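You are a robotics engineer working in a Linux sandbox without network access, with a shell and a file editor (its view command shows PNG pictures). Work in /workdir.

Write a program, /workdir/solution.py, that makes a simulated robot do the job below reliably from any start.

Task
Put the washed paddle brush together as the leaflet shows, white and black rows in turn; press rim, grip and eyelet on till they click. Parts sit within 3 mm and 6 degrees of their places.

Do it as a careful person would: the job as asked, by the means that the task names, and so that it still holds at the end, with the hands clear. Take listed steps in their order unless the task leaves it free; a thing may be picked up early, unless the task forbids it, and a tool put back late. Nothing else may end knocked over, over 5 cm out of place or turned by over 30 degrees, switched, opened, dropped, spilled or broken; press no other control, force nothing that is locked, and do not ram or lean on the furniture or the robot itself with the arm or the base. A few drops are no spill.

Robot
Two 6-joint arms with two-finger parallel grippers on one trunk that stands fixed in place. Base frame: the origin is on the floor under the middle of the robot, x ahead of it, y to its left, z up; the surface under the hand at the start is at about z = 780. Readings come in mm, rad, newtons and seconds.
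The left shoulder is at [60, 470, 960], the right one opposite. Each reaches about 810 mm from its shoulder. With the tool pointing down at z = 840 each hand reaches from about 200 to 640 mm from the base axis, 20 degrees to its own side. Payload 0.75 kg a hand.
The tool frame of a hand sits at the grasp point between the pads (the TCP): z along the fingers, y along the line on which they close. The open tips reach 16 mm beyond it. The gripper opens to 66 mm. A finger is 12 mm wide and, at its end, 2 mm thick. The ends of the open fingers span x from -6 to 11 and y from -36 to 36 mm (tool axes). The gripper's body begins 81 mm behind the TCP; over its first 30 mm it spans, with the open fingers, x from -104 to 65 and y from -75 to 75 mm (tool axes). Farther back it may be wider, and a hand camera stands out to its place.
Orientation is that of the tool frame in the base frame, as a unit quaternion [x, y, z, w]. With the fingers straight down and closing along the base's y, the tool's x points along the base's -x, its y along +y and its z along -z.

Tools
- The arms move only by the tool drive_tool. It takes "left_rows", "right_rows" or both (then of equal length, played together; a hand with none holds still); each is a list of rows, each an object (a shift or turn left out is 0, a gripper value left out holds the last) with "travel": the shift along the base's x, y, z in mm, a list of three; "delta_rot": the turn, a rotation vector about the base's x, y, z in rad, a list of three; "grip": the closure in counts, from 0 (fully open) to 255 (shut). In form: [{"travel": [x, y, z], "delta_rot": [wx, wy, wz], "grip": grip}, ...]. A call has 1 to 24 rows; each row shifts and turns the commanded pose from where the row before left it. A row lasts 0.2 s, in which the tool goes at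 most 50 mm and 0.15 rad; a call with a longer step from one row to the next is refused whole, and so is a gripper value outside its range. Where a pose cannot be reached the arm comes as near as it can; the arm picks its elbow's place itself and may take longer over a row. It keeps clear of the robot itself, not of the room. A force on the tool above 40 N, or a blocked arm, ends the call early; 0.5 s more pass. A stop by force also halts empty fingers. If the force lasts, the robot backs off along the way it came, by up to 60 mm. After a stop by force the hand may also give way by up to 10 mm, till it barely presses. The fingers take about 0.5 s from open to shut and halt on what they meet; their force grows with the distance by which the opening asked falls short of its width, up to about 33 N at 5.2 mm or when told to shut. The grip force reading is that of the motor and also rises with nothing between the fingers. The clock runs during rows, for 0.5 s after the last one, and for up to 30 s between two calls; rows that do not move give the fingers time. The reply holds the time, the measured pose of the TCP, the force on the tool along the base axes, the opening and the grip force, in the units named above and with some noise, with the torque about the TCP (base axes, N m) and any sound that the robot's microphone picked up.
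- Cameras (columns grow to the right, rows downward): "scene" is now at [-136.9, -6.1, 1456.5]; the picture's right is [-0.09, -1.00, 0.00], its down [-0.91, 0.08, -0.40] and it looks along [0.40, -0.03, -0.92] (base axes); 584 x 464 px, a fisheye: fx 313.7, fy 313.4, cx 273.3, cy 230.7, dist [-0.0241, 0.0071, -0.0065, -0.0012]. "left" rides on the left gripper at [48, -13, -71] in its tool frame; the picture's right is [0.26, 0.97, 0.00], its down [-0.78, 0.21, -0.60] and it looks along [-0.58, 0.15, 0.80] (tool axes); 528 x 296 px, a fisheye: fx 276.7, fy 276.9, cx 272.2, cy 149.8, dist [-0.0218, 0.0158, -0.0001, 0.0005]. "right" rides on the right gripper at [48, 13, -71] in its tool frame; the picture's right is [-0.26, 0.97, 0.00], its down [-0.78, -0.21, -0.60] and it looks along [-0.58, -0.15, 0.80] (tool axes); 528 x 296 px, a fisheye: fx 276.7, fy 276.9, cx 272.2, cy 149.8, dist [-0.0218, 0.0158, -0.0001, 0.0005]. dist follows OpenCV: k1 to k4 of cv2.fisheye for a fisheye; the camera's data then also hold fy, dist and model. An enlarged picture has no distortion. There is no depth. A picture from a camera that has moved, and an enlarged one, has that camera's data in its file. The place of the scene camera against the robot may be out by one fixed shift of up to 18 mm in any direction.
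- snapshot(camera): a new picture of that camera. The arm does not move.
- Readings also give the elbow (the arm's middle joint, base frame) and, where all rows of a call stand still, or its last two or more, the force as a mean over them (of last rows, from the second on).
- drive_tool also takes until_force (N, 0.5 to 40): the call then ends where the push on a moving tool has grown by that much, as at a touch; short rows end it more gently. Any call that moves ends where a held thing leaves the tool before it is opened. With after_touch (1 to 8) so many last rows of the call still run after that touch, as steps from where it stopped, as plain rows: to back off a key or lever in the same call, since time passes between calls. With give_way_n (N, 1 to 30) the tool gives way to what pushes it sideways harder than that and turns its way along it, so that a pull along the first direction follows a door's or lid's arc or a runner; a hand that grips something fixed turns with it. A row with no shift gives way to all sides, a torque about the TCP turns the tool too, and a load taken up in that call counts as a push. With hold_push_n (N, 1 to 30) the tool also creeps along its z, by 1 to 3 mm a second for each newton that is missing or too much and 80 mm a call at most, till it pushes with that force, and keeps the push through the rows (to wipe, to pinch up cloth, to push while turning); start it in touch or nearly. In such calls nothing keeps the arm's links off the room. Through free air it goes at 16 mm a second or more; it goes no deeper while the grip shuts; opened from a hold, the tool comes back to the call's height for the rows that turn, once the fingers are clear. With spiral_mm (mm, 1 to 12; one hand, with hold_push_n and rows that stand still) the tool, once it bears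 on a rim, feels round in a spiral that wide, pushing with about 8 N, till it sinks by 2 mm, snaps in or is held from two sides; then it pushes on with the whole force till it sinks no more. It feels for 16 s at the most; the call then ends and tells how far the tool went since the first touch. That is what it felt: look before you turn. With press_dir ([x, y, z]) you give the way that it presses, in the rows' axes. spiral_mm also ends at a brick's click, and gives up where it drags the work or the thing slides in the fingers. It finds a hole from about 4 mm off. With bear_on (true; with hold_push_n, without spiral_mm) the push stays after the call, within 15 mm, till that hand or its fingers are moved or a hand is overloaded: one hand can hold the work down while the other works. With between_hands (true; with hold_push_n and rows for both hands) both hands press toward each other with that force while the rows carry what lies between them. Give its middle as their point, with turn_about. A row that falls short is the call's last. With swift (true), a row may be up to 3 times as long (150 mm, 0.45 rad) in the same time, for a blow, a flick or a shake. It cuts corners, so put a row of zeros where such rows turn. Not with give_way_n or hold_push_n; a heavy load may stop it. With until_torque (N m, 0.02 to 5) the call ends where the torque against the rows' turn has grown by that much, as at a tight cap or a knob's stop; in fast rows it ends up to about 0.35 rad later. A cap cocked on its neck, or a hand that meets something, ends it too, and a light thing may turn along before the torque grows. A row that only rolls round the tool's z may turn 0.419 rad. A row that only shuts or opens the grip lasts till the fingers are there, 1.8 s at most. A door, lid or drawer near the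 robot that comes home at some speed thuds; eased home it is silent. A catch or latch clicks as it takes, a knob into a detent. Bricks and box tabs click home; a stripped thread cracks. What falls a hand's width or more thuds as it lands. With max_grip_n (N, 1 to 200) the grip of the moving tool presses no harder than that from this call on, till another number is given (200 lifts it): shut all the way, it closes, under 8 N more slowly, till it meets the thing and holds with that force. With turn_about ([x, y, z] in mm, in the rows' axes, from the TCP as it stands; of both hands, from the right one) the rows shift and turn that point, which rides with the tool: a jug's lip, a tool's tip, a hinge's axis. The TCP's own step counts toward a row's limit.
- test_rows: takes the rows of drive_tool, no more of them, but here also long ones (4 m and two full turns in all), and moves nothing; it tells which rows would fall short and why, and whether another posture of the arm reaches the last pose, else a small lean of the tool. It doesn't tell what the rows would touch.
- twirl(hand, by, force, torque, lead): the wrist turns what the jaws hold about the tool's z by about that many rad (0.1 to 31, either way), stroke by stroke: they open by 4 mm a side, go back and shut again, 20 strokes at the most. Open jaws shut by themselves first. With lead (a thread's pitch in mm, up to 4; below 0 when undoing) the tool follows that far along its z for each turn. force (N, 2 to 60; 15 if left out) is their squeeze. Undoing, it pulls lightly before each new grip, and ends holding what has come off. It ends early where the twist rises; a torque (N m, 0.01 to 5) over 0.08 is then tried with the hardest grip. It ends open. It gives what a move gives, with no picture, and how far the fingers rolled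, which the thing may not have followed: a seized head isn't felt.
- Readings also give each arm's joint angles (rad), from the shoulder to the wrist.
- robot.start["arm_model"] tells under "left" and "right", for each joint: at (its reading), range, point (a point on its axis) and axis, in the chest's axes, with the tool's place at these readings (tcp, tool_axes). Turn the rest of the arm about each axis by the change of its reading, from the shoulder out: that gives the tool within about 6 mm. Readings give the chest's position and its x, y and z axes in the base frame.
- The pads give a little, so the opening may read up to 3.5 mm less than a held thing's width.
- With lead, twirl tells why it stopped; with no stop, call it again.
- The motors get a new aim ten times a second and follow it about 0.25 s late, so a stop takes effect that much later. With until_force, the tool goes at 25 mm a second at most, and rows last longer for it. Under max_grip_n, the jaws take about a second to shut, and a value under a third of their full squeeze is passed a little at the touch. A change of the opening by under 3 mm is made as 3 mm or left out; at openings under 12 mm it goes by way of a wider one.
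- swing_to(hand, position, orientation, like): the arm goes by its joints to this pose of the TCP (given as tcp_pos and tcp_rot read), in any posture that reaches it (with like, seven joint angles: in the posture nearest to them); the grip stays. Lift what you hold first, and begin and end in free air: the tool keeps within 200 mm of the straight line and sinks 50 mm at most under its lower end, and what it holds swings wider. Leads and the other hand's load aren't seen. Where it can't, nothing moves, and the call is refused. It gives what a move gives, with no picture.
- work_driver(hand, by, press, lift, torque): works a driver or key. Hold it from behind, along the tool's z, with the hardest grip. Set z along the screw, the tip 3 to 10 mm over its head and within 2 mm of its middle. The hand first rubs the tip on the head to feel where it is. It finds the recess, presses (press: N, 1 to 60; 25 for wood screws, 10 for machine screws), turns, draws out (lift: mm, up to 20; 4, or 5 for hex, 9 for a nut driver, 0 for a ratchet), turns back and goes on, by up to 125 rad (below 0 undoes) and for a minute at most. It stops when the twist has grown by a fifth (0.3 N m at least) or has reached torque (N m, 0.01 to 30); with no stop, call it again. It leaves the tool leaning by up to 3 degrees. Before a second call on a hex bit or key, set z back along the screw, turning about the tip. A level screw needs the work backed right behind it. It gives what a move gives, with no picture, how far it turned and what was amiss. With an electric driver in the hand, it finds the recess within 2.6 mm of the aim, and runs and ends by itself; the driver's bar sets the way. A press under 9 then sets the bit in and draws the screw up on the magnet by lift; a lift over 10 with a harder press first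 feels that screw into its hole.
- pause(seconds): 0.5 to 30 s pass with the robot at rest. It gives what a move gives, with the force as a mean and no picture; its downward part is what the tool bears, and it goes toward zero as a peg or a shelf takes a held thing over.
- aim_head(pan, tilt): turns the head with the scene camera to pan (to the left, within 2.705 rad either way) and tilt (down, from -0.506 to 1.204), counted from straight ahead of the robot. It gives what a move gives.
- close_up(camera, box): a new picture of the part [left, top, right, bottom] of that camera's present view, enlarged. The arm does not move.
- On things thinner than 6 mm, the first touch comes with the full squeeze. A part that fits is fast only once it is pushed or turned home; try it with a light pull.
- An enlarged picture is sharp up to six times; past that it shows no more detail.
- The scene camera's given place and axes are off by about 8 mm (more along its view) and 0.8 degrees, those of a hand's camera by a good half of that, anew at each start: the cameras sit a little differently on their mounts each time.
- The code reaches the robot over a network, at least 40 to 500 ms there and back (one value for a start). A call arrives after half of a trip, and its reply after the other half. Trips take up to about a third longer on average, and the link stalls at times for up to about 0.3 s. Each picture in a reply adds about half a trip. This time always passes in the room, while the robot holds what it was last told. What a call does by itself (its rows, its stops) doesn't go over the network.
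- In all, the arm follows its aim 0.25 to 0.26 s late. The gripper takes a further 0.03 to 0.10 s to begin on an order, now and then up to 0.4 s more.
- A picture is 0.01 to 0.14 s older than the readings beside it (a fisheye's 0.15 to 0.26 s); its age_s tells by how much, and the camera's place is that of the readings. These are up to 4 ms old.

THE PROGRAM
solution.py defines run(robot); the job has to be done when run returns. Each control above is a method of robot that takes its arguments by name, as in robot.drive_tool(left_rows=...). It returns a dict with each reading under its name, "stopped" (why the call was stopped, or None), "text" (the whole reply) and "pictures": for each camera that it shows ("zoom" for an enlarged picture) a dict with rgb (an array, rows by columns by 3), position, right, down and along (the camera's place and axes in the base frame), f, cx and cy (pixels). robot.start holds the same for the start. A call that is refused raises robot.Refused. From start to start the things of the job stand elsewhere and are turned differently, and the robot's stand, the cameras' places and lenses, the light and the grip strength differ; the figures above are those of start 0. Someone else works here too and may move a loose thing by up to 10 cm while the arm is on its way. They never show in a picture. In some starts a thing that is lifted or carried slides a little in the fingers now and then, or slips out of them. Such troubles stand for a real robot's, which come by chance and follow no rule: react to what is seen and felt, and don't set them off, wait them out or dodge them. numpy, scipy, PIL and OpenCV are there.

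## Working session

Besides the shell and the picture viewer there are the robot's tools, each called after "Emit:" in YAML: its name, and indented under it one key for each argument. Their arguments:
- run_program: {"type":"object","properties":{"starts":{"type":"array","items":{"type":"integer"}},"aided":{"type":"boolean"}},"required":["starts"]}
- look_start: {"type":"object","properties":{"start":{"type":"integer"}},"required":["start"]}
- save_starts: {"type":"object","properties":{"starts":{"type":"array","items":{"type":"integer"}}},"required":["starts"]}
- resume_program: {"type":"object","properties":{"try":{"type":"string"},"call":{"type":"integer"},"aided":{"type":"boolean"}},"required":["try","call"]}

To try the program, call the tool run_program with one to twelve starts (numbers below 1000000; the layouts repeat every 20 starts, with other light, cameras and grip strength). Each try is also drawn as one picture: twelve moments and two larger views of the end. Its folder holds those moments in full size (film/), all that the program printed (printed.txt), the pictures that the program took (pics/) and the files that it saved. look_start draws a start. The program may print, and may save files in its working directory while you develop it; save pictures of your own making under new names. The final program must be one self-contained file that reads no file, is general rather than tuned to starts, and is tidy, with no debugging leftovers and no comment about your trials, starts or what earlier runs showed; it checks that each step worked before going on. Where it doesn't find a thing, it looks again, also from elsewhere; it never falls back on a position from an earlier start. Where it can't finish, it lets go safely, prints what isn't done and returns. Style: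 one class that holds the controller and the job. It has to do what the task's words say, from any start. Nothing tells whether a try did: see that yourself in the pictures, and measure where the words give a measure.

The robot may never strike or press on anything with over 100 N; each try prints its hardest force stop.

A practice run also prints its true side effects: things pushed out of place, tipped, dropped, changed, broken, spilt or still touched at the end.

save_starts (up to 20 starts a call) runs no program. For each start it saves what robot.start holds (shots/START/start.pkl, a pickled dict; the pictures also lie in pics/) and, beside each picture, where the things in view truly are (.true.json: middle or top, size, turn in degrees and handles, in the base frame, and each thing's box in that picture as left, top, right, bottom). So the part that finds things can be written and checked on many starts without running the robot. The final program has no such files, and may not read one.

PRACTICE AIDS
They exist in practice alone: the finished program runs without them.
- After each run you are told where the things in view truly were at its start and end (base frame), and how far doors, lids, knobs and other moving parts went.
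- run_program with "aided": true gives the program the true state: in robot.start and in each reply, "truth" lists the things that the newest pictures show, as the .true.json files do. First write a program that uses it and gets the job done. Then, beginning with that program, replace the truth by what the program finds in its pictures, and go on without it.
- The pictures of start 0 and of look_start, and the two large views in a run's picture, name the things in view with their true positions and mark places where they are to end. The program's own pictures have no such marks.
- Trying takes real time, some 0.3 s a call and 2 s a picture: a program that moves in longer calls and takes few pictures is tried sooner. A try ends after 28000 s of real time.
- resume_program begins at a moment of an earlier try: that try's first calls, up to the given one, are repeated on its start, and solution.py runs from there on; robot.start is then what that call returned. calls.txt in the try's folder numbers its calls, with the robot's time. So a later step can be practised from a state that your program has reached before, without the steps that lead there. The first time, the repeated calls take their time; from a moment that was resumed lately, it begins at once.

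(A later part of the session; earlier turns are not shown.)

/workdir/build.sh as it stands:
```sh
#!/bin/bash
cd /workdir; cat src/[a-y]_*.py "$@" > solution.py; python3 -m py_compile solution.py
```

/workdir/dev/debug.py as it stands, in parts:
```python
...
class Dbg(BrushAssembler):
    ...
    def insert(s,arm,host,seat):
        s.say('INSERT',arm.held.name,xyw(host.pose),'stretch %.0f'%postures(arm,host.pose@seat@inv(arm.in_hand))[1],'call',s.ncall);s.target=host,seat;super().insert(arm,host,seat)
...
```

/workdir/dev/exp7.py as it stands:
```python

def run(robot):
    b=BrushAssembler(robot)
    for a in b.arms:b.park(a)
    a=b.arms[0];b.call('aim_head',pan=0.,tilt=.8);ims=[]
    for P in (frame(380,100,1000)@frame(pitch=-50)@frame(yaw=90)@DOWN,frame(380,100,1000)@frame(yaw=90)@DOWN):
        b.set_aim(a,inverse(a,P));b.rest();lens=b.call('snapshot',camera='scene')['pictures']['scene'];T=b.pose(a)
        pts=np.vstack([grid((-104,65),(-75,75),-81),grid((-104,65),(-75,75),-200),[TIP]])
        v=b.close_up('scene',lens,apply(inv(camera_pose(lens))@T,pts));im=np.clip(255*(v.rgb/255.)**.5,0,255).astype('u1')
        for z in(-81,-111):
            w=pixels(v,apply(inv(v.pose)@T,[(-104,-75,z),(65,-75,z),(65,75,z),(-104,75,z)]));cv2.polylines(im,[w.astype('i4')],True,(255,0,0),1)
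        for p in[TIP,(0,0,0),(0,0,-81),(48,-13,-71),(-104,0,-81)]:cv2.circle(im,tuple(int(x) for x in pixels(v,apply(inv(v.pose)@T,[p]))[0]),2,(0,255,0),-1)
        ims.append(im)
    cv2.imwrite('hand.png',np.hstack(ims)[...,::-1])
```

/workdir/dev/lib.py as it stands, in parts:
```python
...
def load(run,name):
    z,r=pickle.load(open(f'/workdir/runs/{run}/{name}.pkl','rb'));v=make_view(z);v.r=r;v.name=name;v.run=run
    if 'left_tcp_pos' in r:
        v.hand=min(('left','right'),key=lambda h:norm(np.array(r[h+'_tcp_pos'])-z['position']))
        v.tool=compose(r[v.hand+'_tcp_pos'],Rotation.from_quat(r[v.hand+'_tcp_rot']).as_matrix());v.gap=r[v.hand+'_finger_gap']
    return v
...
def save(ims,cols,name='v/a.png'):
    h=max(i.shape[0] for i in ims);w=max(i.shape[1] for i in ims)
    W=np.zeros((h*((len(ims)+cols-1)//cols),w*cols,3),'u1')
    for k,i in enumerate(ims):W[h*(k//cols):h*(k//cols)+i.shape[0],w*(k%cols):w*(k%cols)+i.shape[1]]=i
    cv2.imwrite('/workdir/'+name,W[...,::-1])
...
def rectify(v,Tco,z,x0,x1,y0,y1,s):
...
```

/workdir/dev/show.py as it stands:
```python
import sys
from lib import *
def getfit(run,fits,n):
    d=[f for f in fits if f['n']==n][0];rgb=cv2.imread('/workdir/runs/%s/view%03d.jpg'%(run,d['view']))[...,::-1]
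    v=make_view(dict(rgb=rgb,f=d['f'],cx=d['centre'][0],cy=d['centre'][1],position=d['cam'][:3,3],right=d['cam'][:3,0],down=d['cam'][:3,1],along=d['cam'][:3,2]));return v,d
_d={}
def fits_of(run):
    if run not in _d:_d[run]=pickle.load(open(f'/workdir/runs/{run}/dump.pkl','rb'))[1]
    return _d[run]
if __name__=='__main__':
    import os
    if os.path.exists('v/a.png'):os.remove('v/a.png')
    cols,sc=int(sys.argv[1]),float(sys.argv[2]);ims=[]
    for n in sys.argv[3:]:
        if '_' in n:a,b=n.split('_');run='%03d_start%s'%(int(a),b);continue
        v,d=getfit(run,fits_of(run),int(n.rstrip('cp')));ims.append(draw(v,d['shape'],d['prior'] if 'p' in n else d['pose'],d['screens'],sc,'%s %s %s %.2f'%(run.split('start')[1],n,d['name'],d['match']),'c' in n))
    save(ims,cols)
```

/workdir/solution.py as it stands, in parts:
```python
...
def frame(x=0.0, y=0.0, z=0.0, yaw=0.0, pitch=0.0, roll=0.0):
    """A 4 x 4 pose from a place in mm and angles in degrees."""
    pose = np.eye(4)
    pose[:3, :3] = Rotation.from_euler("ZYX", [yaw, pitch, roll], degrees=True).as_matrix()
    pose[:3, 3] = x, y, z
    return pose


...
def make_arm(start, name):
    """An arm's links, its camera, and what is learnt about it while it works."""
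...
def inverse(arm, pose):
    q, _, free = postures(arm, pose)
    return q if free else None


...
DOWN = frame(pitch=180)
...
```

Emit:
run_program:
  starts: [2]
  aided: true

```text
start 2: the program crashed; ended at 6 s after 3 calls; force stops 0; side effects: none; picture: runs/022_start2/film.png
truly, at the start (base frame, mm): paddle brush body middle [461.0, -112.0, 785.0], turned -98.0 degrees; pin row middle [323.0, 222.0, 803.0], turned -76.0 degrees; bristle row middle [349.0, 117.0, 802.0], turned -76.0 degrees; pin row middle [330.0, 196.0, 803.0], turned -76.0 degrees; bristle row middle [355.0, 91.0, 802.0], turned -76.0 degrees; pin row middle [336.0, 170.0, 803.0], turned -76.0 degrees; bristle row middle [362.0, 65.0, 802.0], turned -76.0 degrees; pin row middle [343.0, 144.0, 803.0], turned -76.0 degrees; slotted cushion middle [404.0, -150.0, 790.0], turned -4.0 degrees; brush rim middle [418.0, -335.0, 793.0], turned -90.0 degrees; handle grip middle [298.0, -155.0, 786.0], turned -179.0 degrees; hanging eyelet middle [535.0, -154.0, 788.0], turned 139.0 degrees; drying rack middle [343.0, 144.0, 788.0], turned -76.0 degrees; brush parts board middle [430.0, -335.0, 787.0], turned -90.0 degrees; brush leaflet middle [696.0, -145.0, 913.0], turned -92.0 degrees
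truly, at the end (base frame, mm): paddle brush body middle [461.0, -112.0, 785.0], turned -98.0 degrees; pin row middle [323.0, 222.0, 803.0], turned -76.0 degrees; bristle row middle [349.0, 117.0, 802.0], turned -76.0 degrees; pin row middle [330.0, 196.0, 803.0], turned -76.0 degrees; bristle row middle [355.0, 91.0, 802.0], turned -76.0 degrees; pin row middle [336.0, 170.0, 803.0], turned -76.0 degrees; bristle row middle [362.0, 65.0, 802.0], turned -76.0 degrees; pin row middle [343.0, 144.0, 803.0], turned -76.0 degrees; slotted cushion middle [404.0, -150.0, 790.0], turned -4.0 degrees; brush rim middle [418.0, -335.0, 793.0], turned -90.0 degrees; handle grip middle [298.0, -155.0, 786.0], turned -179.0 degrees; brush parts board middle [430.0, -335.0, 787.0], turned -90.0 degrees; drying rack middle [343.0, 144.0, 788.0], turned -76.0 degrees; tail comb middle [295.0, -720.0, 759.0], turned -82.0 degrees; sideboard top drawer middle [442.0, 302.0, 640.0], slid to 0.0 (shut 0.0, open 400.0); hairbrush middle [613.0, 336.0, 796.0], turned 9.0 degrees
truly, parts that move: sideboard top drawer slides from 0 (shut) to 400 (open) mm: 0 at the start, 0 to 0 on the way, 0 at the end
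Traceback (most recent call last):
  File "solution.py", line 1616, in run
    b.set_aim(a,inverse(a,P));b.rest();lens=b.call('snapshot',camera='scene')['pictures']['scene'];T=b.pose(a)
    ~~~~~~~~~^^^^^^^^^^^^^^^^
  File "solution.py", line 914, in set_aim
    pose = forward(arm, aim)
  File "solution.py", line 618, in forward
    return chain(arm, q)[0]
           ~~~~~^^^^^^^^
  File "solution.py", line 607, in chain
    plane = spin(2, -q[0])
                     ~^^^
TypeError: 'NoneType' object is not subscriptable
```

```bash
cd /workdir; sed -i 's/(frame(380,100,1000)@frame(pitch=-50)@frame(yaw=90)@DOWN,frame(380,100,1000)@frame(yaw=90)@DOWN)/(frame(450,200,960)@frame(pitch=-45)@frame(yaw=90)@DOWN,frame(450,200,960)@frame(pitch=-45)@frame(yaw=-90)@DOWN)/' dev/exp7.py; ./build.sh dev/exp7.py; python3 -c "
exec(open('solution.py').read());import pickle
a=make_arm(pickle.load(open('shots/2/start.pkl','rb')),'left');print(a.upper,a.fore,a.hand,a.limits.T)
for y in(90,-90):print(inverse(a,frame(450,200,960)@frame(pitch=-45)@frame(yaw=y)@DOWN))"
```

```text
305.89838181984544 299.9965833138771 199.72676335433871 [[-3.05433 -1.81514  0.03491 -3.05433 -1.8326  -3.05433]
 [ 3.05433  1.22173  3.10669  3.05433  2.19911  3.05433]]
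None
[ 0.82629536  0.15483147  1.92443904 -0.93426705  0.70320464 -0.1151062 ]
```

```bash
cd /workdir; sed -i 's/frame(pitch=-45)@frame(yaw=90)@DOWN,/frame(pitch=-45)@frame(yaw=70)@DOWN,/' dev/exp7.py; ./build.sh dev/exp7.py; python3 -c "
exec(open('solution.py').read());import pickle
a=make_arm(pickle.load(open('shots/2/start.pkl','rb')),'left')
for y in(70,-90):print(inverse(a,frame(450,200,960)@frame(pitch=-45)@frame(yaw=y)@DOWN))"
```

```text
[ 0.82629536  0.15483147  1.92443904 -0.93426705  0.70320464  2.67742061]
[ 0.82629536  0.15483147  1.92443904 -0.93426705  0.70320464 -0.1151062 ]
```

Emit:
run_program:
  starts: [2]
  aided: true

```text
start 2: the program ran to its end; ended at 14 s after 11 calls; force stops 0; side effects: none; picture: runs/023_start2/film.png
truly, at the start (base frame, mm): paddle brush body middle [461.0, -112.0, 785.0], turned -98.0 degrees; pin row middle [323.0, 222.0, 803.0], turned -76.0 degrees; bristle row middle [349.0, 117.0, 802.0], turned -76.0 degrees; pin row middle [330.0, 196.0, 803.0], turned -76.0 degrees; bristle row middle [355.0, 91.0, 802.0], turned -76.0 degrees; pin row middle [336.0, 170.0, 803.0], turned -76.0 degrees; bristle row middle [362.0, 65.0, 802.0], turned -76.0 degrees; pin row middle [343.0, 144.0, 803.0], turned -76.0 degrees; slotted cushion middle [404.0, -150.0, 790.0], turned -4.0 degrees; brush rim middle [418.0, -335.0, 793.0], turned -90.0 degrees; handle grip middle [298.0, -155.0, 786.0], turned -179.0 degrees; hanging eyelet middle [535.0, -154.0, 788.0], turned 139.0 degrees; drying rack middle [343.0, 144.0, 788.0], turned -76.0 degrees; brush parts board middle [430.0, -335.0, 787.0], turned -90.0 degrees; brush leaflet middle [696.0, -145.0, 913.0], turned -92.0 degrees
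truly, at the end (base frame, mm): paddle brush body middle [461.0, -112.0, 785.0], turned -98.0 degrees; pin row middle [323.0, 222.0, 803.0], turned -76.0 degrees; bristle row middle [349.0, 117.0, 802.0], turned -76.0 degrees; pin row middle [330.0, 196.0, 803.0], turned -76.0 degrees; bristle row middle [355.0, 91.0, 802.0], turned -76.0 degrees; pin row middle [336.0, 170.0, 803.0], turned -76.0 degrees; bristle row middle [362.0, 65.0, 802.0], turned -76.0 degrees; pin row middle [343.0, 144.0, 803.0], turned -76.0 degrees; slotted cushion middle [404.0, -150.0, 790.0], turned -4.0 degrees; brush rim middle [418.0, -335.0, 793.0], turned -90.0 degrees; handle grip middle [298.0, -155.0, 786.0], turned -179.0 degrees; drying rack middle [343.0, 144.0, 788.0], turned -76.0 degrees; hairbrush middle [624.0, 190.0, 796.0], turned 1.0 degrees; hairbrush middle [613.0, 336.0, 796.0], turned 9.0 degrees; hair clump middle [696.0, 192.0, 814.0]; brush parts board middle [430.0, -335.0, 787.0], turned -90.0 degrees
truly, parts that move: sideboard top drawer slides from 0 (shut) to 400 (open) mm: 0 at the start, 0 to 0 on the way, 0 at the end
```

View /workdir/runs/023_start2/hand.png

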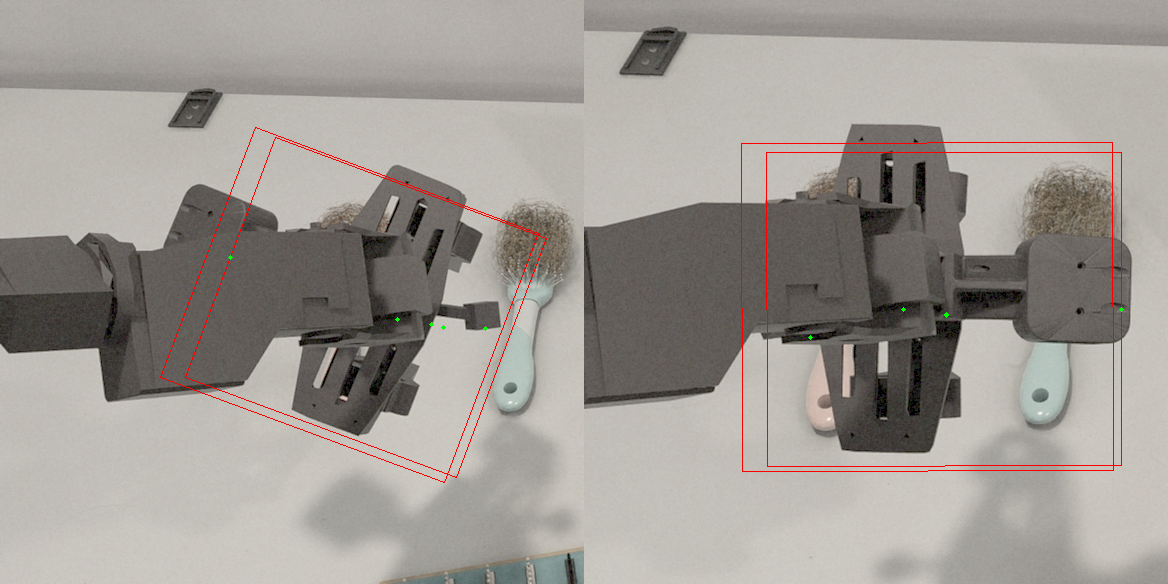

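```bash
cd /workdir; python3 - <<'E'
import sys;sys.path.insert(0,'dev')
from show import *
for run in('021_start5','021_start2'):
    F=fits_of(run)
    print(run,[(d['n'],d['name'][-1],d['who'],round(d['match'],2)) for d in F if d['name'][:3]=='row' and d['name'][-1] in '724'][:40])
E
```

```text
021_start5 [(128, '7', '<genexpr>', np.float64(0.85)), (129, '7', '<genexpr>', np.float64(0.87)), (130, '7', 'check_held', np.float64(0.92)), (132, '7', 'check_held', np.float64(0.92)), (135, '7', 'seat_error', np.float64(0.81)), (138, '2', '<genexpr>', np.float64(0.93)), (139, '2', '<genexpr>', np.float64(0.99)), (140, '2', 'check_held', np.float64(0.96)), (142, '2', 'check_held', np.float64(0.93)), (145, '2', 'seat_error', np.float64(0.84)), (148, '4', '<genexpr>', np.float64(0.93)), (149, '4', '<genexpr>', np.float64(0.99)), (150, '4', 'check_held', np.float64(0.98)), (152, '4', 'check_held', np.float64(0.9)), (155, '4', 'seat_error', np.float64(0.5))]
021_start2 [(144, '7', '<genexpr>', np.float64(0.71)), (145, '7', '<genexpr>', np.float64(0.72)), (146, '7', 'check_held', np.float64(0.78)), (148, '7', 'check_held', np.float64(0.8)), (151, '7', 'seat_error', np.float64(0.93)), (154, '2', '<genexpr>', np.float64(0.86)), (155, '2', '<genexpr>', np.float64(0.87)), (156, '2', 'check_held', np.float64(0.88)), (158, '2', 'check_held', np.float64(0.85)), (161, '2', 'seat_error', np.float64(0.64)), (164, '4', '<genexpr>', np.float64(0.85)), (165, '4', '<genexpr>', np.float64(0.95)), (166, '4', 'check_held', np.float64(0.85)), (168, '4', 'check_held', np.float64(0.66)), (169, '4', '<genexpr>', np.float64(0.63)), (170, '4', '<genexpr>', np.float64(0.71)), (173, '4', 'seat_error', np.float64(0.83))]
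```

```bash
cd /workdir; python3 dev/show.py 4 0.75 21_5 129 132 139 142 145 155 21_2 165 173
```

```text
(no output)
```

View /workdir/v/a.png

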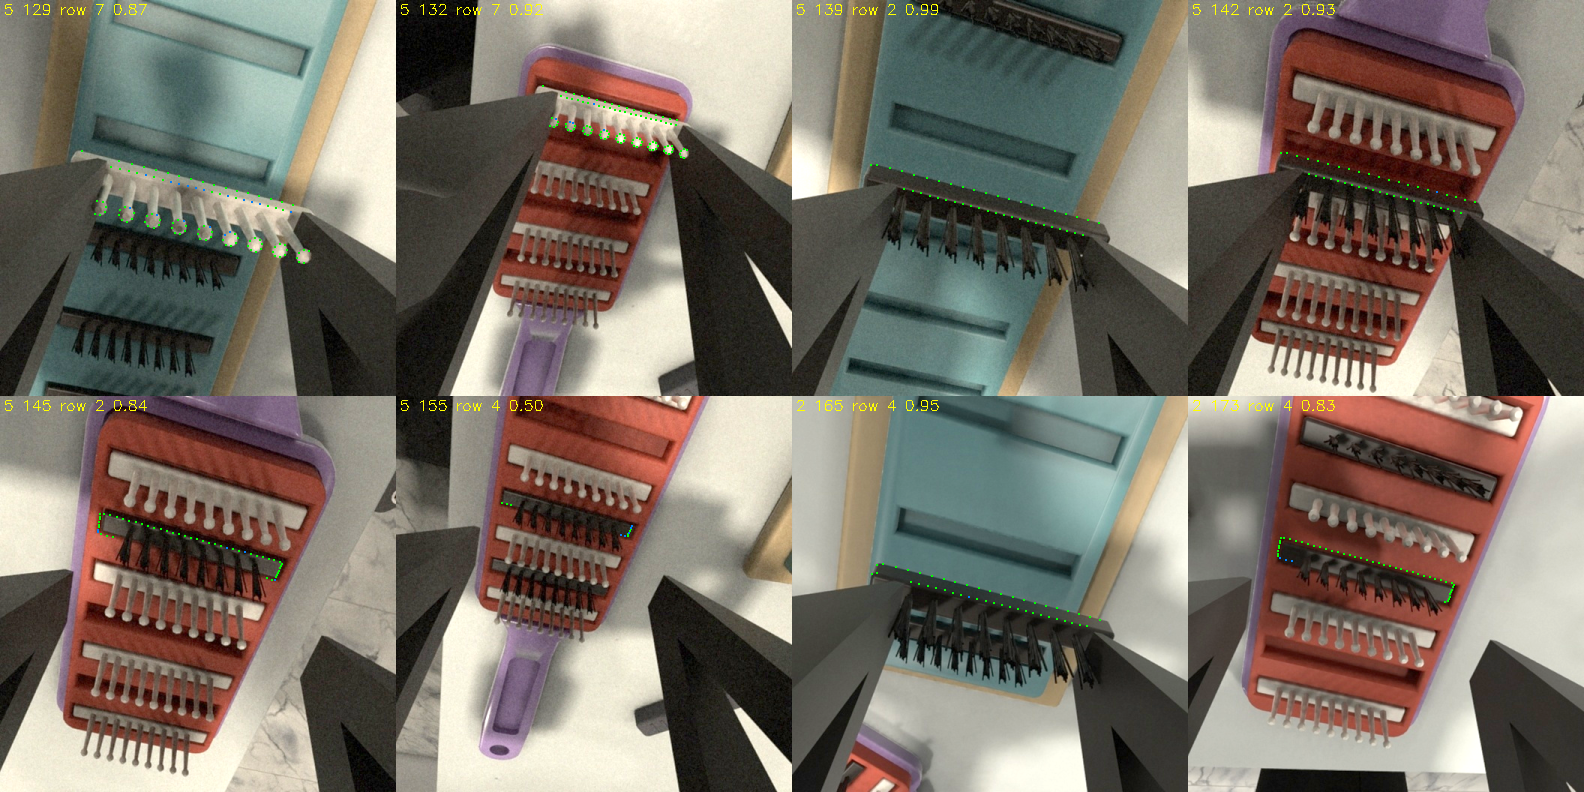

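```bash
cd /workdir; python3 - <<'E'
import sys;sys.path.insert(0,'dev')
from show import *
ims=[]
for run,n in(('021_start5',129),('021_start5',139),('021_start2',165)):
    v,d=getfit(run,fits_of(run),n);ims.append(rectify(v,d['pose']@frame(roll=90),0,-26,26,-4,26,10))
save(ims,3)
E
```

```text
(no output)
```

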